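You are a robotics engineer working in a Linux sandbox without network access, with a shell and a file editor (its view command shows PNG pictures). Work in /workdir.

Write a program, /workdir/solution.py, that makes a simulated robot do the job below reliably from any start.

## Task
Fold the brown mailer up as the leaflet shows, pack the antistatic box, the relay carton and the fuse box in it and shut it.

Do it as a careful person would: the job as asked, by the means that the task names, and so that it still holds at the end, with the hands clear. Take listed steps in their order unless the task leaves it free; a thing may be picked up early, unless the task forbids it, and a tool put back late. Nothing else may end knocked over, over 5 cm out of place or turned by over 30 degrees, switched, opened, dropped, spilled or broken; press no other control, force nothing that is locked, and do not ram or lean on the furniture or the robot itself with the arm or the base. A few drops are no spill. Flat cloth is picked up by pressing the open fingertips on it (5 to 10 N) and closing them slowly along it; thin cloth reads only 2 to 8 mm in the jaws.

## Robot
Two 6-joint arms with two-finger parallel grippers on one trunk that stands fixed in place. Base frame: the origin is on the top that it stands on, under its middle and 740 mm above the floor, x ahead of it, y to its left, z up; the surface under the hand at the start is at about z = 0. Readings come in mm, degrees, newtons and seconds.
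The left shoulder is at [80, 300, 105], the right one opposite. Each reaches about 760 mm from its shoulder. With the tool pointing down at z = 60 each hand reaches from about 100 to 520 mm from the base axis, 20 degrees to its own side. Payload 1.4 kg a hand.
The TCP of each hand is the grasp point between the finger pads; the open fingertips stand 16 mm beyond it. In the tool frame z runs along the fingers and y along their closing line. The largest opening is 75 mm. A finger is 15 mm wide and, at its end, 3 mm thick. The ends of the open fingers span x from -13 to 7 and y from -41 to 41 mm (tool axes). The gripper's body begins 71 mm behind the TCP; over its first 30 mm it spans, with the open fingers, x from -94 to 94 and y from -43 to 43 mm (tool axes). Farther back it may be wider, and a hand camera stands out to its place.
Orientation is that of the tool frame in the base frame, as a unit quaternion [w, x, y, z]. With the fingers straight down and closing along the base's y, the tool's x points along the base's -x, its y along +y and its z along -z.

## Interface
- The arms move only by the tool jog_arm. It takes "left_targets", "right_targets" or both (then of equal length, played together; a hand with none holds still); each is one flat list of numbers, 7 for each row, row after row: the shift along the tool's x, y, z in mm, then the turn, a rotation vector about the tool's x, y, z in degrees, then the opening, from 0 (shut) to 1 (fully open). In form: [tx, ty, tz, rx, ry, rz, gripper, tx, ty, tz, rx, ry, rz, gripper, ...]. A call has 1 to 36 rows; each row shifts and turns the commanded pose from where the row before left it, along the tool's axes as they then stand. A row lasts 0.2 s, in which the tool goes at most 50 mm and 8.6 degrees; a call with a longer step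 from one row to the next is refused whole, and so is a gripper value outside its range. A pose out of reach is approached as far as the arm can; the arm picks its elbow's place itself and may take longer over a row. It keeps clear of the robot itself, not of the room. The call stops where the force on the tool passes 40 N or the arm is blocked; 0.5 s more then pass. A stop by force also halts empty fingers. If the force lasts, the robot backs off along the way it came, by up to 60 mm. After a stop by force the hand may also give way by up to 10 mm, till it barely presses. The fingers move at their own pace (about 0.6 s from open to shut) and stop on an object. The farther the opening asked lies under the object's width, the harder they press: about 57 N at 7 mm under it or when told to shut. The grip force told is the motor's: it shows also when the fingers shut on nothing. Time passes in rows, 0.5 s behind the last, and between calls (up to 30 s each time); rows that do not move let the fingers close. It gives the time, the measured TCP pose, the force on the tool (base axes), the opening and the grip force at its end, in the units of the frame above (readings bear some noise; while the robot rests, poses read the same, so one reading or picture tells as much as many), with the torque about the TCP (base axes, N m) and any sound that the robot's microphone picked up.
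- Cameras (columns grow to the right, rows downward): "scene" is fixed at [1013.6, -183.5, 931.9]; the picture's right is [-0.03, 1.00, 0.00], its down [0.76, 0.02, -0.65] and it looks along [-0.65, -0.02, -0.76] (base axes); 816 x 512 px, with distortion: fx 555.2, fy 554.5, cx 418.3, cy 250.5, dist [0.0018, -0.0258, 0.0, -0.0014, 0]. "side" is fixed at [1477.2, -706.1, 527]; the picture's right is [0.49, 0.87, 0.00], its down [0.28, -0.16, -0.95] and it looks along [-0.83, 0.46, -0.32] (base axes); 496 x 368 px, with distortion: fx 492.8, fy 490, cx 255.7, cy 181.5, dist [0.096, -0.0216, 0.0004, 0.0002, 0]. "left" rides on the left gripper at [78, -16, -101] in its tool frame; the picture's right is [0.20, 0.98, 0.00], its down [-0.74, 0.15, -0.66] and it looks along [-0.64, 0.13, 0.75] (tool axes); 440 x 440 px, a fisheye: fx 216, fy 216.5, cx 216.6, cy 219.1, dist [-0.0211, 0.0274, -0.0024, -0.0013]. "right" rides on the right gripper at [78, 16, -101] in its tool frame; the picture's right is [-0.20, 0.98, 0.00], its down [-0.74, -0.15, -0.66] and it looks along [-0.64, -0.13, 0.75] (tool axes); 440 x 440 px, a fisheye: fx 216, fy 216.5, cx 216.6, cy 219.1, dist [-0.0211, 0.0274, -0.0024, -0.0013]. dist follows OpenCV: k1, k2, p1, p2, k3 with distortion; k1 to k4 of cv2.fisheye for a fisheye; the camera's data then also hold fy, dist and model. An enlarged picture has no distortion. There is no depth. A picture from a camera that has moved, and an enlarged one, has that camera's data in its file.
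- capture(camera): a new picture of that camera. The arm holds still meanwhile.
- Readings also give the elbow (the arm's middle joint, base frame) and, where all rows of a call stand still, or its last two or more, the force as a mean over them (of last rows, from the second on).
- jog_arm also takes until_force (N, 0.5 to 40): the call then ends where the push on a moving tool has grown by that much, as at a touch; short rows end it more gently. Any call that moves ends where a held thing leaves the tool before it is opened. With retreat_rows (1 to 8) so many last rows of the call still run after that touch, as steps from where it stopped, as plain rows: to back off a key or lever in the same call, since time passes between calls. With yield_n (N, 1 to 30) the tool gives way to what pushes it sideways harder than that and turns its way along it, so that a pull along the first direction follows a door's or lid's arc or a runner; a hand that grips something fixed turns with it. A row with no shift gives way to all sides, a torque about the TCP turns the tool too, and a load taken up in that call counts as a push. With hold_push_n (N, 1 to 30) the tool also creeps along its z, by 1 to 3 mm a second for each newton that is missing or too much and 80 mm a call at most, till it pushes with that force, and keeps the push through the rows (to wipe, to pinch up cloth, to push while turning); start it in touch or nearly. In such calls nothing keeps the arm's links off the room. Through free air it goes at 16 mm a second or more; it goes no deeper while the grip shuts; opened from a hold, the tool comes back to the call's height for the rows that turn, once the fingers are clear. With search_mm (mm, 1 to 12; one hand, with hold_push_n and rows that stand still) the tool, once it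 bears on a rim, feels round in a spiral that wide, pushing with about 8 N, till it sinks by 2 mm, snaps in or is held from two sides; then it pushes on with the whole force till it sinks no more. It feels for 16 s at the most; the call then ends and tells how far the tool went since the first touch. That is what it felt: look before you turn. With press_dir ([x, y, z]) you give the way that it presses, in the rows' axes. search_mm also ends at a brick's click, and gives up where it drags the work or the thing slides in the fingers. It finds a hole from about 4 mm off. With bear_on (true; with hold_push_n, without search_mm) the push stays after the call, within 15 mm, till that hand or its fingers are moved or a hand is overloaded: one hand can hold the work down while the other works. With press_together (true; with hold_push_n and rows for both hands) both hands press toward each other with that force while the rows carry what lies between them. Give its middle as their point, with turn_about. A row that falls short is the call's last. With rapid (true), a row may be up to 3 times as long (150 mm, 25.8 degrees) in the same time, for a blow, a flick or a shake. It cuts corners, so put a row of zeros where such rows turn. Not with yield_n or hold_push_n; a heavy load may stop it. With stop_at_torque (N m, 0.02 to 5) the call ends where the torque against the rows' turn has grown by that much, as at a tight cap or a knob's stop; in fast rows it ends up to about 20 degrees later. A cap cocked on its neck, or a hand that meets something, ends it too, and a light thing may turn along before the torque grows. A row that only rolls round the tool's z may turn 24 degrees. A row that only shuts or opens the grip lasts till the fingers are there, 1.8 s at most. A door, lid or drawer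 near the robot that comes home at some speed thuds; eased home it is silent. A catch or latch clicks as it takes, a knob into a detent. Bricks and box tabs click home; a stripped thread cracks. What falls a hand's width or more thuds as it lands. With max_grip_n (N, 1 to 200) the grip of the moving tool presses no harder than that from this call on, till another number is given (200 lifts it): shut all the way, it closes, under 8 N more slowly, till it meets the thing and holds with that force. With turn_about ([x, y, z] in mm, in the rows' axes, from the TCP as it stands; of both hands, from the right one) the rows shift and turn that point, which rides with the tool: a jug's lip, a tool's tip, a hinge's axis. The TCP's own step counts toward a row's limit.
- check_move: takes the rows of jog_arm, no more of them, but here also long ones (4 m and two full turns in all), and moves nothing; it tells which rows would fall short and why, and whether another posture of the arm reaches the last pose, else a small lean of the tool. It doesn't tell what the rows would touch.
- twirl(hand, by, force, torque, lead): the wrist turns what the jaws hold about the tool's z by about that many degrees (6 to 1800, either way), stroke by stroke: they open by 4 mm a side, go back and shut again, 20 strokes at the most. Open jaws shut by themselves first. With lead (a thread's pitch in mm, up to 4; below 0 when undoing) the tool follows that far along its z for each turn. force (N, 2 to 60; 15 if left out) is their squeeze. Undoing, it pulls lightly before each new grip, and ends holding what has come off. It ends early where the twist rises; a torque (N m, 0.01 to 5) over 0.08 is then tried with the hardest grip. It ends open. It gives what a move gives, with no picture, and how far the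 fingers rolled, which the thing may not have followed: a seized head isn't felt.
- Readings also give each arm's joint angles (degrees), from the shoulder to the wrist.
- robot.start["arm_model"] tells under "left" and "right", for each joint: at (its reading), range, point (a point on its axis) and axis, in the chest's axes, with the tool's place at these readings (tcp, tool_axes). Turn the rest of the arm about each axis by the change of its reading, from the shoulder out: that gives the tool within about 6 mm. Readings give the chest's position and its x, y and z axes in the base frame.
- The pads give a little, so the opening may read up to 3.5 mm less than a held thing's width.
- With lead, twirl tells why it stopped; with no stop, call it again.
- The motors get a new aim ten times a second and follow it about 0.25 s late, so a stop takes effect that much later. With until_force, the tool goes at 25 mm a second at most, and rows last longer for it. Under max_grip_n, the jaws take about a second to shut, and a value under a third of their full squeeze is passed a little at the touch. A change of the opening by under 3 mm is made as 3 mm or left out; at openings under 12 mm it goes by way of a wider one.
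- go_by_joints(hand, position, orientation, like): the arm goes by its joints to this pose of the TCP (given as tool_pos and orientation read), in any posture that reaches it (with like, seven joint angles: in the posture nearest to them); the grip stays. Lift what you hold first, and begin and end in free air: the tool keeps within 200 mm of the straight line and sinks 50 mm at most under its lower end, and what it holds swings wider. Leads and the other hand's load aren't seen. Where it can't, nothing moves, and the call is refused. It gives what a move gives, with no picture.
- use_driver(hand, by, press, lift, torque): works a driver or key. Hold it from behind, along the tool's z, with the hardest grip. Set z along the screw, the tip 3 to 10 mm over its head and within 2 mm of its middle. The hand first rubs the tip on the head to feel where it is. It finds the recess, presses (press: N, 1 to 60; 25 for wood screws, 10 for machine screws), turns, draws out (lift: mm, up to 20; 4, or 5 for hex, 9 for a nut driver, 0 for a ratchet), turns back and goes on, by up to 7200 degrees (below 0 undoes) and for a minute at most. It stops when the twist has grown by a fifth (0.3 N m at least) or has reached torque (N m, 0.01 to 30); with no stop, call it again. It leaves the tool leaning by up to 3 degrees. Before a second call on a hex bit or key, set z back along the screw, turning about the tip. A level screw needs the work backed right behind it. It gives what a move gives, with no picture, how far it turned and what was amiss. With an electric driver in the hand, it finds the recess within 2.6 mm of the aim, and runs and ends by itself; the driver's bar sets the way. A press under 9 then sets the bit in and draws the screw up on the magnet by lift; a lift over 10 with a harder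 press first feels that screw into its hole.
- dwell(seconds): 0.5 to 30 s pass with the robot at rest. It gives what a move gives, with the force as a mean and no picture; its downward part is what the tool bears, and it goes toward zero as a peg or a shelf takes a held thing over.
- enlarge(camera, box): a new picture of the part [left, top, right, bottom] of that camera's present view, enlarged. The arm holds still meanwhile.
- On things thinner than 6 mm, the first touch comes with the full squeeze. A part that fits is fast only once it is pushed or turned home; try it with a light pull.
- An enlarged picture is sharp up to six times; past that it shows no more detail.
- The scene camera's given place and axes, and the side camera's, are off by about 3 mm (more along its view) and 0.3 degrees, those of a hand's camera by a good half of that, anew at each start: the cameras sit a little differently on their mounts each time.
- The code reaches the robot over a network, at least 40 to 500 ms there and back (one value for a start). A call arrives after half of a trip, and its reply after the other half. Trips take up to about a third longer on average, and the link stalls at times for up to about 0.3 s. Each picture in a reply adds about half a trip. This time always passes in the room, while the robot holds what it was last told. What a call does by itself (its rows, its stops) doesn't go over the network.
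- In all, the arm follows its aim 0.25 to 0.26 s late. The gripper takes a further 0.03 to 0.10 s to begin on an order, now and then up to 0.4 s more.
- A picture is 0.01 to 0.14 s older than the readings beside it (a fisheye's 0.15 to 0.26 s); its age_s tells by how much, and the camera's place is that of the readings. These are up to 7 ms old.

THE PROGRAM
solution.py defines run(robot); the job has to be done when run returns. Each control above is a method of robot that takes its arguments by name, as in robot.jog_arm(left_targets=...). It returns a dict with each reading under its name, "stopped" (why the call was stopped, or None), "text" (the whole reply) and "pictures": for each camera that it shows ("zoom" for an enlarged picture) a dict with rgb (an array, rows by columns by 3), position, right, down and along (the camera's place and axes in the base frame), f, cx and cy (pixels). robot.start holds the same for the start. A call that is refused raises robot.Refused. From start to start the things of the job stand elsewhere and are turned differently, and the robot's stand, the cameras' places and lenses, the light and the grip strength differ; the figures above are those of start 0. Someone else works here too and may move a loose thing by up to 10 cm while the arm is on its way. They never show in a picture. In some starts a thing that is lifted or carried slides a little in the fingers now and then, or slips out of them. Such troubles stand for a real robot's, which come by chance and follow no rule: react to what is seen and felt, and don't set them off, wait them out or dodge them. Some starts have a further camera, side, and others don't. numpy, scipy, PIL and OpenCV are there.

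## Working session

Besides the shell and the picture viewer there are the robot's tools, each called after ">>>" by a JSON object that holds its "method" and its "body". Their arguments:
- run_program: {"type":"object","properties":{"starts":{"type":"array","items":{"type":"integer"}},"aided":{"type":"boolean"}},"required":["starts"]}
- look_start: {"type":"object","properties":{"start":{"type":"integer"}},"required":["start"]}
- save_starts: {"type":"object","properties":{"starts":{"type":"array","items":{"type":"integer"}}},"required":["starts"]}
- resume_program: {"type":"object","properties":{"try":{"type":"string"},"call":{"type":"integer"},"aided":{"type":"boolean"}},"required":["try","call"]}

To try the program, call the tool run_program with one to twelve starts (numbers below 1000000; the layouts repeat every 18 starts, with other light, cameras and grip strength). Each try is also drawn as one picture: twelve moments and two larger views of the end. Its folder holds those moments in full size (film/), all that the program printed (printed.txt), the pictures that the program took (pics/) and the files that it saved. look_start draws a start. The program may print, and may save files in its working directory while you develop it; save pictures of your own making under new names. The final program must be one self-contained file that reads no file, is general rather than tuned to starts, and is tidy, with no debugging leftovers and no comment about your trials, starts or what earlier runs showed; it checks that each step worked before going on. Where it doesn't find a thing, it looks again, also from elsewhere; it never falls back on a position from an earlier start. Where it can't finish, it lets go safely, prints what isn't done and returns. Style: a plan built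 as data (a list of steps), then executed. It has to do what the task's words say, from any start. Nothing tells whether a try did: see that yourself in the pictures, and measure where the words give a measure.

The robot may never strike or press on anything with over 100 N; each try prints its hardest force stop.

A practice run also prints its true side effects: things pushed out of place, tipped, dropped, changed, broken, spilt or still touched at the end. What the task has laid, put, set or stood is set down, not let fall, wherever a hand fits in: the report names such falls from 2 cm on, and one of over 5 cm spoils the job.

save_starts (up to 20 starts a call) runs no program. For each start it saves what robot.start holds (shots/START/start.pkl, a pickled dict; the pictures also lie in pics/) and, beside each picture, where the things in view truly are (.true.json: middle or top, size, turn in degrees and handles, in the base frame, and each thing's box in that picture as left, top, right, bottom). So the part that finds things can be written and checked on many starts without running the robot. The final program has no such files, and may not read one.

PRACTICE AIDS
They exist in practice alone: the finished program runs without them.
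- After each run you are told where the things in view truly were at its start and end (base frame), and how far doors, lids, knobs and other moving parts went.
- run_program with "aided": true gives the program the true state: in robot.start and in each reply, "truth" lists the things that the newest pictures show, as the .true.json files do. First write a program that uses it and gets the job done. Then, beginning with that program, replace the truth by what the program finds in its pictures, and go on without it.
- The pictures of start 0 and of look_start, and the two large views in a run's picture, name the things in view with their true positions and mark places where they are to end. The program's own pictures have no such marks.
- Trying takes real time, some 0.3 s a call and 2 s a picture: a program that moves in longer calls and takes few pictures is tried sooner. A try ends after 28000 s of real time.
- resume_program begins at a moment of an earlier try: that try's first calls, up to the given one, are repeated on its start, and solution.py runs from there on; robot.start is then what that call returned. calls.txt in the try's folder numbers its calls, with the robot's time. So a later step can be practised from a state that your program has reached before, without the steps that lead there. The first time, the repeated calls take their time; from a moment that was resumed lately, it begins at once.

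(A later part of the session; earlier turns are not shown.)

```bash
cd /workdir && cat src/job.py src/plan.py
```

```text
from fold import *


# ---------------------------------------------------------------- the job

STAGES = ((388, 65, 82), (290, 32, 90), (365, 35, 90))      # x, y, yaw of the mailer, worked left of the middle
SLOTS = {"antistatic box": (10, 25), "relay carton": (-43, -25), "fuse box": (40, -28)}     # X toward the packing hand
LANES = ((0, disc(185, 200, 45)), (1, disc(50, -175, 55)), (2, disc(160, 115, 72)), (2, disc(295, 168, 22)),
         (2, disc(258, -12, 28)))            # stage, and where the hands come low in it


def grasp(flip, pitch):
    """The tool's pose in an item's frame: closing across its width, the wrist pitched toward the camera."""
    return at((0, 0, 3.5 + 6 * abs(sin(pitch))), lean(flip, pitch, flip))


class Job:
    def __init__(self, robot):
        self.rig = Rig(robot)
        self.eyes = Eyes(self.rig)
        self.hands = {h: Hand(self, h) for h in HANDS}
        self.items = [Item(name, *spec) for name, spec in ITEMS.items()]
        self.M = self.table = self.packer = self.near = self.far = None
        self.angles, self.locks = dict.fromkeys(PANELS, 0.0), {"+": 0, "-": 0}
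        self.stage, self.lanes, self.carried = -1, LANES, None
        self.measured = self.is_home = False

    def note(self, *args):
        pass

    # ---- finding things

    def survey(self):
        """Find blank, table and items, and choose where to work."""
        views = [self.eyes.capture("scene")]
        self.M, share = find_blank(views)
        if share < 0.6:
            self.rig.move(**{h: [Way(at((240, 420 * s, 130), lean(180, 10, 180)), straight=False)] for h, s in zip(HANDS, (1, -1))})
            views += [self.eyes.capture(c) for c in self.eyes.fixed]
            self.M, share = find_blank(views)
            if share < 0.5:
                raise Failed("the flat mailer is nowhere to be seen")
        views = self.calibrate(((300, 150, 140, 0), (380, 160, 120, 50), (270, 190, 170, -45)))
        self.rig.move(still=1, **{h: [Way(at((310, 320 * s, 150), lean(180, 5, 180)), straight=False)] for h, s in zip(HANDS, (1, -1))})
        ends = [self.eyes.capture(c) for c in (*HANDS, "scene")]
        self.table = find_table([v for v in views if v.camera == "scene"] + ends, self.M)
        if self.table is None:
            raise Failed("the table is not to be seen")
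        self.packer = self.hands["right"]
        for item in self.items:
            if not self.spot(item, views + ends):
                self.search(item)
        away = -1 if np.mean([item.T[1, 3] for item in self.items]) > self.M[1, 3] else 1
        self.packer = self.hands["right" if away > 0 else "left"]
        support = lambda s: min(depth(self.table, p) for p in apply(self.stages(s)[2], [(100, -20, 0), (-100, -20, 0), (0, -60, 0)]))
        side = away if support(away) > min(5, support(-away)) else -away
        self.places = self.stages(side)
        self.near, self.far = (self.hands[h] for h in HANDS[::side])

    @staticmethod
    def stages(side):
        return [place(x, side * y, 90 + side * (yaw - 90)) for x, y, yaw in STAGES]

    def calibrate(self, stations):
        """Look at the flat blank from several sides, and learn from that where it and the hands truly are."""
        middle, views = apply(self.M, (0, 40, 0)), []
        for x, y, z, roll in stations:
            ways = {}
            for h, s in zip(HANDS, (1, -1)):
                p = np.array([x, s * np.clip(s * middle[1] + y, -50, 400), z])
                tilt = np.degrees(np.arctan2(np.linalg.norm((p - middle)[:2]), z + 60))
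                ways[h] = [Way(at(p, lean(bearing(p - middle), min(tilt, 55), 180 + s * roll)), 75, straight=False)]
            self.rig.move(still=1, **ways)
            views += [self.eyes.capture(c) for c in (*HANDS, "scene")]
        M, share = find_blank(views[-1:])
        if share > 0.6 and np.linalg.norm(apply(M, (0, 40, 0)) - middle) > 35:
            self.M = M
            raise Failed("the mailer has been moved")
        views += [v for v in (self.eyes.enlarge(c, apply(self.M, lifted(1.1 * BLANK))) for c in self.eyes.fixed) if v]
        self.M = self.eyes.calibrate(views, self.M)
        return views

    def measure_flat(self):
        self.calibrate(((330, 150, 120, 0), (400, 170, 110, 55), (300, 230, 90, -50), (260, 140, 160, 60), (400, 260, 100, 10)))
        self.measured = True

    def spot(self, item, views, z=0, near=None):
        """Take the item's pose from the best of those views that agree on it."""
        found = [f for f in (find_item(v, item, front_part(self.table, 150), z, near) for v in views) if f and f[1] < 4.5]
        backers = lambda T: sum(np.linalg.norm(T[:3, 3] - other[:3, 3]) < 25 for other, _ in found)
        if found:
            item.T = min(found, key=lambda f: f[1] - 1.5 * backers(f[0]))[0]
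        return bool(found)

    def search(self, item):
        hand = self.packer
        for x, y, toward, tilt in ((300, 300, 180, 10), (380, 380, 160, 35), (220, 420, 180, 5), (380, 200, 150, 35), (230, 190, 110, 25)):
            s = hand.sign
            hand.go(Way(at((x, s * y, 150), lean(s * toward, tilt, 180)), 75, straight=False), still=1)
            if self.spot(item, [self.eyes.capture(c) for c in (hand.name, *self.eyes.fixed)]):
                return
        raise Failed(f"the {item.name} is nowhere to be seen")

    def look(self, expected=None):
        """Stand both hands off and measure where the mailer lies and how its creases stand."""
        for farther in (0, 50, 0):
            self.rig.move(still=1, **{h: [hand.home(farther)] for h, hand in self.hands.items()})
            for arm in self.rig.arm.values():
                arm.recover()
            upright = self.angles["back"] > 30 or "back" in (expected or {})
            extent = apply(self.M, [(x, y, 0) for x in (-260, 260) for y in (-150, 150)] + [(0, 150, 260 * upright), (0, 330 * (self.angles["back"] < 30), 0)])
            views = [self.eyes.capture(h) for h in HANDS] + [self.eyes.enlarge(c, extent) for c in self.eyes.fixed]
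            if self.measure([view for view in views if view], expected or {}):
                return
        raise Failed("the mailer can't be made out")

    def measure(self, views, expected):
        fit = track(self.eyes, views, self.M, self.angles, expected)
        self.note(f"share {fit.share:.2f}")
        if fit.share < 0.5:
            return False
        for item in filter(self.is_in_box, self.items):
            item.T = fit.M @ inv(self.M) @ item.T
        self.M = fit.M
        self.angles.update(fit.angles)
        for h, hand in self.hands.items():
            hand.arm.correct(self.eyes.errors[h][6:] + fit.errors[h])
            self.locks[hand.side] *= is_rolled(self.angles, hand.side)
        return True

    # ---- moving things about

    def room(self, item):
        """For each cell of the table, how far it is from where this item would be in the way."""
        taken = [other.outline() for other in self.items if other is not item]
        stops = [self.M] + self.places[self.stage + 1:]
        for i, (A, B) in enumerate(zip(stops, stops[1:] + stops[-1:])):
            outline = BLANK if self.stage + i < 0 else np.minimum(BLANK, (250, 90))
            taken += [apply(blend(A, B, s), lifted(outline)) for s in np.linspace(0, 1, 12)]
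        taken += [apply(self.places[stage], lifted(lane * (s, 1))) for stage, lane in self.lanes if stage >= self.stage for s in (1, -1)]
        taken += [disc(0, 0, 60), disc(60, 300, 70), disc(60, -300, 70)]
        taken += [np.array([(25, y), (95, y), (95, 2 * y), (25, 2 * y)]) for y in (200, -200)]
        free = cv2.dilate(cover([self.table]), np.ones((7, 7))) & (1 - cover(taken))
        return cv2.distanceTransform(free, cv2.DIST_L2, 5) * CELL

    @staticmethod
    def margin(item, room, x, y, yaw):
        """The least room round the item and the fingers beside it, if it lay at (x, y, yaw)."""
        length, width = item.size[:2] / 2
        points = [(a * length, b * width) for a in (-1, -0.5, 0, 0.5, 1) for b in (-1, 0, 1)] + [(0, width + 10), (0, -width - 10)]
        cells = (np.stack([x, y], -1)[..., None, :] + apply(place(0, 0, yaw), lifted(points))[:, :2] - CORNER) / CELL
        cells = np.clip(np.round(cells).astype(int), 0, np.array(room.shape) - 1)
        return room[cells[..., 0], cells[..., 1]].min(-1)

    def grasps(self, T, pitches):
        """The grasps by which the packing hand can take up an item that lies at T."""
        for pitch in pitches:
            for flip in (0, 180):
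                if self.can_reach(T @ grasp(flip, pitch)):
                    yield grasp(flip, pitch)

    def can_reach(self, T):
        return all(self.packer.arm.solve(pose(z * UP) @ T) is not None for z in (0, 45))

    def is_ready(self, item):
        """Out of the mailer's way, and lying so that it can be packed."""
        return self.margin(item, self.room(item), *item.T[:2, 3], heading(item.T)) > 5 and any(True for _ in self.grasps(item.T, [20]))

    def parking(self, item, held):
        """A free place where an item that is held by grasp `held` can be set down and taken up again."""
        room, shoulder = self.room(item), self.packer.arm.points[0, :2]
        x, y = CELLS[::2, ::2, 0].ravel(), CELLS[::2, ::2, 1].ravel()
        radius = np.hypot(x - shoulder[0], y - shoulder[1])
        within = (radius > 175) & (radius < 470) & (x > 130) & (cover([front_part(self.table, 190)])[::2, ::2].ravel() > 0)
        x, y, radius = x[within], y[within], radius[within]
        ample, options = np.clip(room[::2, ::2].ravel()[within].max() / 5, 12, 25), []
        aside = 0.05 * (np.abs(y) - 0.6 * x) - 0.1 * np.maximum(radius - 340, 0)
        for yaw in range(0, 360, 15):
            camera = wrap(yaw + heading(held) - np.degrees(np.arctan2(y - shoulder[1], x - shoulder[0])) - 180)
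            margin = self.margin(item, room, x, y, yaw)
            score = np.minimum(margin, ample) + aside - 0.02 * np.maximum(np.abs(camera) - 55, 0)
            options += [(score[i], x[i], y[i], yaw) for i in np.flatnonzero((margin > 9) & (np.abs(camera) < 95))]
        tried = []
        for _, *spot in sorted(options, reverse=True):
            if all(np.abs(np.subtract(spot, old)).max() > 20 for old in tried):
                tried.append(spot)
                if self.can_reach(place(*spot) @ held) and any(True for _ in self.grasps(place(*spot), [20])):
                    return place(*spot)
                if len(tried) > 25:
                    break
        return None

    def approach(self, item, choose):
        """Hover over the item as `choose` says, and look again until it lies where it was thought to."""
        hand = self.packer
        for _ in range(4):
            held = choose()
            if held is None:
                return None
            before = item.T
            hand.reach(Way(pose(55 * UP) @ before @ held, 75, straight=False), within=2.5)
            if not self.spot(item, [self.eyes.capture(hand.name)], near=before[:3, 3]):
                hand.lift(150)
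                self.search(item)
            turn = wrap(heading(item.T) - heading(before))
            item.T = item.T @ place(0, 0, 180 * (abs(turn) > 90))
            if np.linalg.norm(item.T[:3, 3] - before[:3, 3]) < 15 and abs(wrap(heading(item.T) - heading(before))) < 12:
                return held
        raise Failed(f"the {item.name} doesn't keep its place")

    def pick(self, item, held, height):
        hand, T = self.packer, item.T @ held
        width = item.size[1] / held[1, 1] ** 2           # more than the item's own where it is taken askew
        hand.reach(Way(pose(24 * UP) @ T, min(75, width + 22)))
        hand.reach(Way(T), speed=80)
        if hand.grip(0, 25, 6) > width + 4:
            raise Failed(f"the {item.name} lies crooked in the fingers")
        self.check_held(item)
        self.carried = item, T
        hand.go(Way(pose(25 * UP) @ T), Way(pose(height * UP) @ T), speed=120)
        self.check_held(item)

    def holds(self, item):
        return self.packer.arm.opening > item.size[1] - 6 and self.packer.arm.squeeze > 3

    def check_held(self, item):
        if not self.holds(item):
            raise Failed(f"the {item.name} is not in the fingers")

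    def put(self, item, T, opening, height):
        """Lower the tool to pose T, let the item go and rise."""
        hand = self.packer
        hand.reach(Way(pose(12 * UP) @ T), speed=100)
        self.check_held(item)
        hand.go(Way(T, force=-1.0 * UP), speed=40, still=2)
        self.carried = None
        hand.grip(min(75, max(item.size[1], hand.arm.opening) + opening), 200)
        hand.go(Way(T), Way(T @ pose((0, 0, -height))), speed=100)

    def set_aside(self, item):
        """Carry the item to a free place, taking it askew if it can't be reached otherwise; False if there is no way yet."""
        def choose():
            for skew in (place(0, 0, angle) for angle in (0, 13, -13, 26, -26)):
                for held in self.grasps(item.T @ skew, (20, 0, 35, -15, 43)):
                    goal[:] = [self.parking(item, skew @ held)]
                    if goal[0] is not None:
                        return skew @ held

        goal = []
        held = self.approach(item, choose)
        if held is None:
            return False
        self.pick(item, held, 55)
        item.T = goal[0]
        self.packer.go(Way(pose(55 * UP) @ item.T @ held, straight=False))
        self.put(item, item.T @ held, 16, 60)
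        return True

    def clear_one(self, items):
        """Set aside one of the items that isn't ready."""
        if any(self.set_aside(item) for item in items if not self.is_ready(item)):
            return
        if not self.lanes:
            raise Failed("a thing can't be taken up, or there is no free place for it")
        self.lanes = ()

    def press_points(self, goal, daring):
        """Two points of the mailer, and tool axes, by which the hands can slide it to `goal`; `daring` (mm) narrows the margins."""
        path = [blend(self.M, goal, s) for s in (0, 0.25, 0.5, 0.75, 1)]
        flat = self.angles["back"] < 30
        points = [(x, y, 3) for x in range(-210, 211, 30) for y in range(-105, 300, 30) if depth(BLANK, (x, y)) > 27] if flat else \
                 [(hand.sign * x, y, z) for hand in self.hands.values() for x, y, z in
                  ([(93, -45, 72), (93, -25, 72)] if self.angles["outer" + hand.side] > 60 else
                   [(85, 0, 3), (125, 0, 3), (140, 0, 3), (85, -25, 3), (140, -35, 3)])]
        points = np.reshape([p for p in points if all(depth(self.table, q) > 12 - daring / 4 and np.linalg.norm(q) > 170 - daring
                                                      for q in (apply(M, p) for M in path))], (-1, 3))
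        tracks, usable = np.array([apply(M, points) for M in path]), {}
        for h in HANDS:
            radius = np.linalg.norm((tracks - self.rig.arm[h].points[0])[..., :2], axis=-1)
            usable[h] = np.flatnonzero((radius.min(0) > 235 - 1.5 * daring) & (radius.max(0) < 500 + daring))
< truncated lines 281-298 >
...      """Press on the mailer with both hands and slide it to the place of this stage, or as far as they can."""
        for daring, share in product((0, 40), (1, 0.7, 0.45, 0.25)):
            goal = blend(self.M, self.places[stage], 1.1 * share)
            choice = self.press_points(goal, daring)
            if choice:
                break
        else:
            raise Failed("the hands can't slide the mailer from where it lies")
        start, move, force = self.M, self.rig.move, 9
        on = lambda h, M, shift=0: at(apply(M, choice[h][0]) + shift, choice[h][1])
        move(still=1, **{h: [Way(on(h, start, 110 * UP), 0, straight=False), Way(on(h, start, 14 * UP))] for h in HANDS})
        move(speed=50, still=1, **{h: [Way(on(h, start)), Way(on(h, start), force=-force * UP)] for h in HANDS})
        lag = lambda h, M: (apply(M, choice[h][0]) - self.rig.arm[h].tip()) * (1, 1, 0)
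        off = {h: -lag(h, start) for h in HANDS}
        push = {h: 0.35 * force * unit(lag(h, goal) + off[h] + 1e-6) - force * UP for h in HANDS}
        move(speed=70, still=1, **{h: [Way(on(h, blend(start, goal, s), off[h]), force=push[h]) for s in (0.02, 0.25, 0.5, 0.75, 1)] for h in HANDS})
        extra = dict.fromkeys(HANDS, 0)
        for _ in range(3):
            left = {h: lag(h, goal) + off[h] for h in HANDS}
            self.note(f"slide {choice['left'][0]} {choice['right'][0]} {left['left']} {left['right']} z {[self.rig.arm[h].tip()[2].round() for h in HANDS]}")
            if max(np.linalg.norm(v) for v in left.values()) < 3:
                break
            extra = {h: extra[h] + left[h] for h in HANDS}
            move(speed=40, still=1, **{h: [Way(on(h, goal, off[h] + extra[h]), force=push[h])] for h in HANDS})
        now = {h: self.rig.arm[h].true() for h in HANDS}
        move(speed=100, **{h: [Way(now[h], force=-force * UP), Way(now[h]), Way(pose(105 * UP) @ now[h])] for h in HANDS})
        self.M, self.stage = blend(start, goal, 0.88), max(self.stage, stage - (share < 1))

    def is_at(self, stage, within=14):
        return np.linalg.norm(apply(inv(self.M) @ self.places[stage], [(-150, 0, 0), (150, 0, 0)]) - [(-150, 0, 0), (150, 0, 0)], axis=1).max() < within

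    def has_strayed(self):
        """Whether the mailer ought to be slid back to its place, and can be."""
        walled = all(map(self.is_locked, self.hands.values()))
        return not (self.is_at(self.stage, 50 if walled else 35) or any(map(self.is_half_up, self.hands.values())) or self.angles["lid"] > 60)

    def pack(self, item):
        """Take the item up and lay it in its place in the box, the wrist leaning away from the nearest wall."""
        hand, (x, y) = self.packer, SLOTS[item.name]
        if self.is_in_box(item):
            return self.shove(item)
        beside = Way(at((270, 290 * hand.sign, 115), lean(180, 8, 180)), straight=False)
        hand.go(beside)
        held = self.approach(item, lambda: None if self.is_in_box(item) else next(self.grasps(item.T, [20]), None))
        if held is None:
            return None if self.is_in_box(item) else self.clear_one([item])
        self.pick(item, held, 110)
        T = pose((x, y, 3 + item.size[1] / 2 * sin(15)), rot([15 * np.sign(y), 0, 0])) @ grasp(0, 20)
        hand.go(beside, hand.to((205, -25, 125), lean(0, 25, 0), straight=False))
        self.check_held(item)
        hand.reach(hand.to((x + 8, 0.3 * y, 105), T[:3, :3]))
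        self.check_held(item)
        hand.go(hand.way(T @ pose((0, 0, -30))), speed=80)
        self.put(item, hand.way(T).T, 9, 55)
        self.check_place(item)

    def shove(self, item):
        """Press on an item that lies amiss in the box and drag it to its place, while the other hand holds the box."""
        x, y = SLOTS[item.name]
        hand = self.packer if x > 0 else self.other(self.packer)
        holder, R = self.other(hand), rot([15 * np.sign(y), 0, 0]) @ lean(0, 22, 0)
        goal, start = lifted([(abs(x), y), apply(np.linalg.inv(hand.world()), item.T[:3, 3])[:2]], 3 + item.size[2])
        self.hold_rim(holder)
        hand.hold(start, R, 5, 0)
        self.note("on item", hand)
        for gain in (0.6, 0.6, 0):
            hand.follow(hand.to(goal, R, force=2 * unit(goal - start + 1e-6) - 5 * UP), gain)
            self.note("shove", hand)
            if np.linalg.norm(hand.lag()[:2]) < 3:
                break
        hand.lift()
        holder.lift()
        self.rig.move(**{h: [each.home()] for h, each in self.hands.items()})
        self.packer.go(self.packer.to((120, 0, 135), lean(0, 25, 0), straight=False))
        self.check_place(item)

    def check_place(self, item):
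        """Look down on the item's place in the box, and draw the hand back."""
        hand, (x, y), views = self.packer, SLOTS[item.name], []
        item.T = self.M @ pose((hand.sign * x, y, 3))
        for shift in (0, -25):
            hand.go(hand.to((min(x, 0) / 2 + shift, -8, 110), lean(0, 6, 0), 75), still=2)
            views.append(self.eyes.capture(hand.name))
            if self.spot(item, views[-1:], 3, item.T[:3, 3]):
                break
        hand.go(hand.to((60, -8, 125), lean(0, 20, 0)), hand.to((205, -25, 140), lean(0, 35, 20)))
        if not any(find_item(view, item, self.table, 3, item.T[:3, 3]) for view in views):
            self.search(item)

    def is_in_box(self, item):
        return self.stage == 2 and (np.abs(apply(inv(self.M), item.T[:3, 3])[:2]) < (100, 65)).all()

    def is_packed(self, item):
        """In the box, and clear of where the wings and the tuck flap will come down."""
        corners = apply(inv(self.M), lifted(item.outline()))
        return np.abs(corners[:, 0]).max() < 94 and corners[:, 1].min() > -59 and corners[:, 1].max() < 70

    # ---- the steps that fold

    def hold_floor(self, hand, y=-12):
        hand.hold((38, y, 3), lean(0, 32, 0), 18, 36)

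    def hold_rim(self, hand, y=-38, opening=36):
        for x in (95, 87):
            hand.hold((x, y, 68), lean(0, 62, 0), 18, opening, EDGE)
            self.note("rim", hand)
            if hand.lag()[2] > -12:
                return
            hand.lift()
        raise Failed("the hand slips off the side wall")

    def other(self, hand):
        return self.near if hand is self.far else self.far

    def ear(self, hand, wall):
        loose = not is_rolled(self.angles, self.other(hand).side)
        self.hold_floor(self.other(hand), 24 if loose and wall == "back" else -12)      # there a finger keeps the wall from tipping in
        fold_ear(hand, wall, self.angles[wall], self.angles[wall + " ear" + hand.side], 170 if loose else 163)
        self.other(hand).lift()

    def overhangs(self, hand):
        """Whether the end of the side panel lies beyond the table's edge."""
        return depth(self.table, apply(hand.world(), (238, -6, 0))) < -4

    def panel_end(self, hand):
        return apply(frame("inner" + hand.side, self.angles), (248 * hand.sign, 0, 0))

    def is_loose(self, hand):
        """Whether fingers can get under the end of the side panel."""
        return self.overhangs(hand) or self.panel_end(hand)[2] > 10 or self.angles["outer" + hand.side] > 25

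    def is_upright(self, hand):
        return abs(self.panel_end(hand)[0]) < 205

    def stand(self, hand):
        self.hold_floor(self.other(hand))
        raise_side(hand, self.overhangs(hand))
        self.other(hand).lift()

    def side(self, hand):
        holder, rolled = self.other(hand), is_rolled(self.angles, hand.side)
        if rolled or is_rolled(self.angles, holder.side):
            self.hold_floor(holder)
        else:
            hold_front(holder, self.angles["front"])
        self.rig.heard = ""
        if rolled:
            hand.reach(at_side(hand, 85, 110, 0, 36, straight=False), at_side(hand, 85, 26, 0, 36))
        else:
            roll_side(hand)
        lock_side(hand)
        holder.lift(opening=36)
        self.locks[hand.side] += max(self.rig.heard.count("click"), 0.7)

    def is_half_up(self, hand):
        return self.angles["outer" + hand.side] > 10 and not self.is_locked(hand)

    def is_locked(self, hand):
        """Both tabs have clicked, or the wall has been pressed home three times."""
        return self.locks[hand.side] >= 2

    def on_lid(self, hand, action):
        self.hold_rim(self.other(hand))
        action(hand, self.angles["lid"] + self.angles["back"] - 89)
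        self.other(hand).lift()

    def shut(self):
        self.hold_rim(self.near, -46, 18)
        shut_lid(self.far, self.near, self.angles["lid"] + self.angles["back"] - 89, self.angles["tuck"])

    def press(self):
        self.is_home = press_lid(self.far) < 74

    def let_go(self):
        """After a mishap: put back what is carried, open the fingers and draw the hands away, the one that presses last."""
        for hand in sorted(self.hands.values(), key=lambda hand: np.abs(hand.arm.bend).max()):
            arm = hand.arm
            for escape in (-30 * arm.true()[:3, 2], 20 * UP + 30 * unit((arm.tip() - arm.points[0]) * (1, 1, 0))):
                try:
                    hand.ease()
                    if hand is self.packer and self.carried and self.holds(self.carried[0]):
                        item, T = self.carried
                        hand.lift()
                        hand.go(Way(pose(100 * UP) @ T, straight=False))
                        self.put(item, T, 16, 30)
                    hand.grip(min(75, arm.opening + 25), 200, 3)
                    hand.go(Way(pose(escape) @ arm.true()), speed=80)
                    hand.lift()
                    break
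                except Failed:
                    continue
from job import *


# ---------------------------------------------------------------- the plan

class Step:
    """`act` is repeated until `done`. `creases` gives (least, usual, most) degrees for the creases that it works on,
    and `needs` the earlier steps that must still hold."""

    def __init__(self, name, act, *args, creases=None, done=None, unless=None, needs=(), tries=3, look=True):
        self.name, self.act, self.args, self.creases = name, act, args, creases or {}
        self.check, self.unless, self.needs, self.tries, self.look = done, unless, needs, tries, look

    def done(self, job):
        if self.unless and self.unless():
            return True
        return all(low <= job.angles[c] <= high for c, (low, _, high) in self.creases.items()) and (not self.check or self.check())


def make_plan(job):
    near, far = job.near, job.far
    plan = [
        Step("set the things aside", job.clear_one, job.items, done=lambda: all(map(job.is_ready, job.items)), tries=10, look=False),
        Step("slide the blank in front of the robot", job.slide, 0, done=lambda: job.is_at(0), tries=5),
        Step("measure it there", job.measure_flat, done=lambda: job.measured, look=False),
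        Step("pry up a lid wing", pry, near, (-159, 207), (-1, 0), 58.4, (0, 1), 60, creases={"wing" + far.side: (17, 27, 60)}, tries=6),
        Step("raise the back wall", raise_back, far, near, job.angles,
             creases={"back": (70, 83, 100), "lid": (-40, -14, 15), "back ear+": (-180, -38, 180), "back ear-": (-180, -38, 180),
                      "wing" + far.side: (-180, 6, 180)}),
        Step("draw the mailer near", job.slide, 1, done=lambda: job.is_at(1)),
        Step("pry up the front wall", pry, near, (60, -134), (0, -1), 67.4, (1, 0), 35, creases={"front": (7, 10, 120)}, tries=6),
        Step("raise the front wall", raise_front, near, far,
             creases={"front": (77, 88, 110), "front ear+": (-180, -41, 180), "front ear-": (-180, -41, 180)}),
        Step("push the mailer out", job.slide, 2, done=lambda: job.is_at(2)),
    ]
    walls = []
    for hand in (far, near):
        k = hand.side
        before = [
            Step("fold a back ear in", job.ear, hand, "back", creases={"back ear" + k: (72, 84, 120)}),
            Step("fold a front ear in", job.ear, hand, "front", creases={"front ear" + k: (72, 84, 120)}),
            Step("pry up a side panel", pry, hand, (250, -35), (1, 0), 67, (0, 1), 40, creases={"inner" + k: (7, 13, 120)},
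                 unless=partial(job.is_loose, hand), tries=6),
        ]
        stand = Step("stand a side panel up", job.stand, hand, needs=before, unless=partial(job.is_upright, hand),
                     creases={"outer" + k: (30, 50, 120), "inner" + k: (-180, 14, 180)})
        walls.append(Step("roll a side wall over and lock it", job.side, hand, done=partial(job.is_locked, hand), needs=[stand], tries=4,
                          creases={"outer" + k: (72, 90, 120), "inner" + k: (-180, 95, 180), "front": (-180, 89, 180), "back": (-180, 88, 180)}))
        plan += before + [stand, walls[-1]]
    plan += [Step("pack the " + item.name, job.pack, item, done=partial(job.is_packed, item), needs=walls, tries=5) for item in job.items]
    flap = lambda least: Step("crease the tuck flap", job.on_lid, far, crease_tuck, creases={"tuck": (least, 65, 100), "lid": (-60, -12, 22)})
    wings = [Step("crease a lid wing", job.on_lid, hand, crease_wing, creases={"wing" + hand.side: (84, 92, 115)}) for hand in (near, far)]
    tuck = Step("tuck the lid in", job.shut, creases={"lid": (72, 91, 100), "tuck": (-180, 89, 180)}, needs=[*walls, flap(45), *wings], tries=4)
    home = Step("press the lid home", job.press, creases={"lid": (80, 91, 100)}, done=lambda: job.is_home, needs=[tuck])
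    return plan + [flap(58), *wings, tuck, home]


def carry_out(job, step):
    for _ in range(step.tries):
        if step.done(job):
            return
        for earlier in step.needs:
            carry_out(job, earlier)
        if step.creases and job.has_strayed():
            attempt(job, step, job.slide, job.stage)
            inspect(job, step, {})
        attempt(job, step, step.act, *step.args)
        if step.look:
            inspect(job, step, {crease: usual for crease, (_, usual, _) in step.creases.items()})
    if not step.done(job):
        raise Failed(step.name)


def attempt(job, step, action, *args):
    """Whether the action goes through; if it doesn't, the hands let go."""
    try:
        action(*args)
        return True
    except Failed as trouble:
        print(f"{step.name}: {trouble}")
        job.let_go()
        return False


def inspect(job, step, expected):
    if not any(attempt(job, step, job.look, expected) for _ in range(3)):
        raise Failed(step.name)


def run(robot):
    job = Job(robot)
    plan = [Step("find the mailer and the things", job.survey, done=lambda: job.near is not None, look=False)]
    try:
        carry_out(job, plan[0])
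        plan = make_plan(job)
        while plan:
            carry_out(job, plan[0])
            del plan[0]
    except Exception as trouble:
        job.let_go()
        print(f"Stopped at: {trouble}. Not done: " + "; ".join(step.name for step in plan))
```

```bash
cd /workdir && cat dev/tap.py; cat dev/stub.py; cat dev/build.py
```

```text
"""harness: logs, truth comparison, dataset, resume"""
import sys,pickle,glob,os,traceback,time; sys.path[:0]=['/workdir/src']
from plan import *
np.set_printoptions(suppress=True,precision=1,linewidth=200)
NAMES={'back wall':'back','front wall':'front','lid':'lid','tuck flap':'tuck'}
for w,k in(('right','+'),('left','-')):
    for a,b in(('back ear','back ear'),('front ear','front ear'),('inner wall','inner'),('outer wall','outer'),('wall top','top'),('lid wing','wing')): NAMES[f'{w} {a}']=b+k
short=lambda n:''.join(w[0] for w in n.rstrip('+-').split()).upper().replace('T','T' if n=='tuck' else 't')+(n[-1] if n[-1] in'+-' else '')
f0=lambda v:','.join(f'{x:.0f}' for x in v)
class Tap:
    def __init__(s,robot): s.robot,s.start,s.Refused,s.calls,s.A,s.P,s.t,s.fresh=robot,robot.start,robot.Refused,0,{},{},0,set(); s.see(robot.start)
    def __getstate__(s): return {k:v for k,v in s.__dict__.items() if k not in('robot','Refused')}
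    def __setstate__(s,d): s.__dict__.update(d)
    def see(s,r):
        t=r.get('truth') or []; s.t=r.get('t',s.t)
        for x in t['things'] if isinstance(t,dict) else t:
            n=NAMES.get(x['name'][13:])
            if n and 'now' in x: s.A[n]=x['now']; s.fresh.add(n)
            elif 'centre' in x and 'yaw' in x: s.P[x['name']]=(*x['centre'],x['yaw'],x.get('tilt',0)); s.fresh.add(x['name'])
    def __getattr__(s,name):
        if name.startswith('_') or name=='robot': raise AttributeError(name)
        def call(**kw):
            s.calls+=1
            try: r=getattr(s.robot,name)(**kw)
            except s.Refused as e: print('  REFUSED',name,str(e)[:150]); raise
            s.see(r); s.W={h:r.get(h+'_wrist_force',s.__dict__.get('W',{}).get(h)) for h in HANDS}
            if name=='jog_arm':
                extra=[l for l in r['text'].split('\n') if not l.startswith(('t:','left_','right_','chest','truth','stops so far','hardest press')) and 'joints allow' not in l]
                if extra: print(f'  NOTE c{s.calls}',' / '.join(extra)[:170])
            return r
        return call
def _slim(v):
    d={k:x for k,x in v.__dict__.items() if k not in('log','tint','maps')}; d['lens']={k:x for k,x in v.lens.items() if k!='rgb'}; return d
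View.__getstate__=_slim
def pack_view(v):
    L=dict(v.lens); L['rgb']=cv2.imencode('.png',L['rgb'])[1]; return dict(camera=v.camera,lens=L,T=v.T,table=v.table,posture=getattr(v,'posture',None))
class Lab(Job):
    aid=True; D=np.eye(4); step=''; n=0; detail=''; probe=False; share=''
    def truth(s):
        b=s.rig.robot.P.get('brown mailer'); return None if b is None else s.D@place(b[0],b[1],b[3])
    def off(s,T,U): D=inv(T)@U; return f'({D[0,3]:.1f},{D[1,3]:.1f},{heading(D):.1f})'
    def save(s,kind,views,**kw):
        tap=s.rig.robot; s.n+=1
        pickle.dump(dict(kind=kind,step=s.step,views=[pack_view(v) for v in views],M=s.M,angles=dict(s.angles),true=s.truth(),A=dict(tap.A),P=dict(tap.P),fresh=set(tap.fresh),D=s.D,table=s.table,
            q={h:(a.q,a.offset,a.opening) for h,a in s.rig.arm.items()},model=tap.start['arm_model'],**kw),open(f'{"probe" if kind=="probe" else "look"}{s.n:02d}.pkl','wb'))
    def calibrate(s,stations):
        V=Job.calibrate(s,stations); E=s.eyes; s.D=np.eye(4); T=s.truth()
        print(' calib',len(E.sightings),'sightings',''.join(v.camera[:2]+' ' for v,*_ in E.sightings),'rms',np.sqrt((E.misfit**2).mean()).round(2),'L',E.errors['left'][6:],'R',E.errors['right'][6:],'M-true',T is not None and s.off(T,s.M))
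        s.save('calib',V)
        if T is not None: s.D=s.M@inv(T)
        return V
    def spot(s,item,views,z=0,near=None):
        r=Job.spot(s,item,views,z,near); b=s.rig.robot.P.get(item.name)
        if near is not None: s.save('spot',views,item=item.name,T=item.T,found=r)
        if r and b: U=s.D@place(b[0],b[1],b[3]); U=U@place(0,0,180*(abs(heading(inv(U)@item.T))>90)); print('  spot',item.name[:5],views[0].camera,len(views),f0(b),s.off(U,item.T))
        else: print('  spot',item.name[:5],r,item.T is not None and f0([*item.T[:2,3],heading(item.T)]))
        return r
    def measure(s,views,expected):
        tap=s.rig.robot; s.save('look',views,expected=expected); T=s.truth(); was=s.M
        ok=True
        if s.aid: s.M=T; s.angles.update(tap.A)
        else: ok=Job.measure(s,views,expected)
        show=[c for c in PANELS if c in expected or (c in tap.fresh and abs(tap.A.get(c,0)-s.angles[c])>6 and not(c[-1] in'+-' and is_rolled(s.angles,c[-1]) and 'wing' not in c))]
        print(f' look{s.n} {s.share} t={tap.t:.0f} M=({f0([*s.M[:2,3],heading(s.M)])}) moved{s.off(was,s.M)}',*([] if s.aid or T is None else ['err'+s.off(T,s.M)]),*[f'{short(c)}={s.angles[c]:.0f}'+(f'[{tap.A[c]:.0f}]' if c in tap.A and not s.aid else '') for c in show],
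              *([f'tilt {tap.P["brown mailer"][4]}'] if T is not None and tap.P['brown mailer'][4] else []))
        tap.fresh.clear(); return ok
    def pack(s,item):
        force=int(abs(s.rig.robot.start['pictures']['scene']['position'][0])*10)%3==0 and item.name!='antistatic box' and not s.is_in_box(item)
        if not force: return Job.pack(s,item)
        was=SLOTS[item.name]; SLOTS[item.name]={'relay carton':(-52,-35),'fuse box':(58,-39)}[item.name]
        try: Job.pack(s,item)
        finally: SLOTS[item.name]=was
        if s.is_in_box(item): print('  FORCED SHOVE',s.is_packed(item)); s.look(); s.shove(item)
    def note(s,tag,*hands):
        tap=s.rig.robot
        if tag.startswith('share'): s.share=tag[6:]; return
        if s.probe and hands and not tag.startswith(('press','top','shut','pry')): h=hands[0]; tap.fresh.clear(); s.save('probe',[s.eyes.capture(h.name)],tag=tag,bend=h.arm.bend,goal=h.arm.goal,command=h.arm.command)
        o=f'   . {tag} c{tap.calls}'
        for h in hands:
            a=h.arm; p=h.tip(); o+=f' {h.name[0]}({f0(p)}) e({f0(p-apply(h.local(a.fk(a.goal)),TIP))}) o{a.opening:.1f} g{a.squeeze:.0f}'
            if a.opening>20: o+=' F'+'/'.join(','.join(f'{x:.1f}' for x in h.tip(finger(k,a.opening-3))) for k in(1,-1))
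        if tag=='rim': s.eyes.enlarge('scene',apply(s.M,[(x,y,z) for x in(-170,170) for y in(-80,80) for z in(0,130)]))
        if s.detail and tag.startswith(s.detail): tap.enlarge(camera=h.name,box=[140,160,300,260])
        o+=' N'+'/'.join(f'{np.linalg.norm(tap.W[h]):.0f}' for h in HANDS)
        T=s.truth(); o+=' '+' '.join(f'{short(c)}={v:.0f}' for c,v in tap.A.items() if abs(v-s.angles[c])>3)
        print(o,s.off(s.M,T) if T is not None else '')
def find_state(pattern,t):
    """the saved state, among runs matching the pattern, whose last call ended at time t"""
    for d in sorted(glob.glob(f'/workdir/runs/{pattern}_start*'),reverse=True):
        if not os.path.exists(d+'/calls.txt') or not os.path.exists(d+'/out.txt'): continue
        T={l.split()[0]:l.split()[1] for l in open(d+'/calls.txt') if len(l.split())>2}
        for l in open(d+'/out.txt'):
            if l.startswith(('#','END')):
                c=l.split()[-2][1:]
                if c in T and abs(float(T[c])-t)<0.06:
                    f=f"{d}/step{int(l.split()[0][1:]):02d}.pkl" if l[0]=='#' else sorted(glob.glob(d+'/step*.pkl'))[-1]
                    print('resumed',f[14:]); return pickle.load(open(f,'rb'))
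def go(robot,aid=True,last=99,resume=None,first=0,after=None,probe=False):
    sys.stdout=open('out.txt','w',buffering=1)
    try:
        if resume:
            j=find_state(resume,robot.start['t']); tap=j.rig.robot; tap.robot,tap.Refused=robot,robot.Refused; first=j.next
            for it in j.items: it.__class__=Item
        else:
            j=Lab(Tap(robot)); tap=j.rig.robot; j.step='survey'; j.aid=aid
            carry_out(j,Step('survey',j.survey,done=lambda:j.near is not None,look=False))
        j.aid=aid; j.probe=probe
        for i,st in list(enumerate(make_plan(j)))[first:last+1]:
            j.next=i; j.step=st.name; pickle.dump(j,open(f'step{i:02d}.pkl','wb')); print(f'#{i} {st.name} c{tap.calls} t={tap.t:.0f}')
            carry_out(j,st)
        j.next=last+1; pickle.dump(j,open(f'step{last+1:02d}.pkl','wb')); print(f'END c{tap.calls} t={tap.t:.0f}')
        if after: after(j)
    except Failed as e: print('FAILED',e)
    except Exception: print(traceback.format_exc()[-900:])
import sys; sys.path.insert(0,'/workdir/dev')
from tap import *
def run(robot): go(robot,aid=False)
"""concatenate src into one file, without the dev notes"""
import re,sys,ast
out=[]
for m in 'core shape sight track hand fold job plan'.split():
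    s=open(f'/workdir/src/{m}.py').read()
    s=re.sub(r'^from (core|shape|sight|track|hand|fold|job) import \*\n+','',s,flags=re.M)
    s=re.sub(r'^ *(hand\.job|self)\.note\(.*\n','',s,flags=re.M)
    s=s.replace('    def note(self, *args):\n        pass\n\n','')
    s=re.sub(r'^ *self\.misfit = .*\n','',s,flags=re.M)
    out.append(s.strip('\n'))
s=open('/workdir/src/head.txt').read()+'\n\n\n'.join(out)+'\n'
ast.parse(s); assert 'note' not in s
open(sys.argv[1] if len(sys.argv)>1 else '/workdir/out/built.py','w').write(s); print(len(s.split('\n')),'lines')
```

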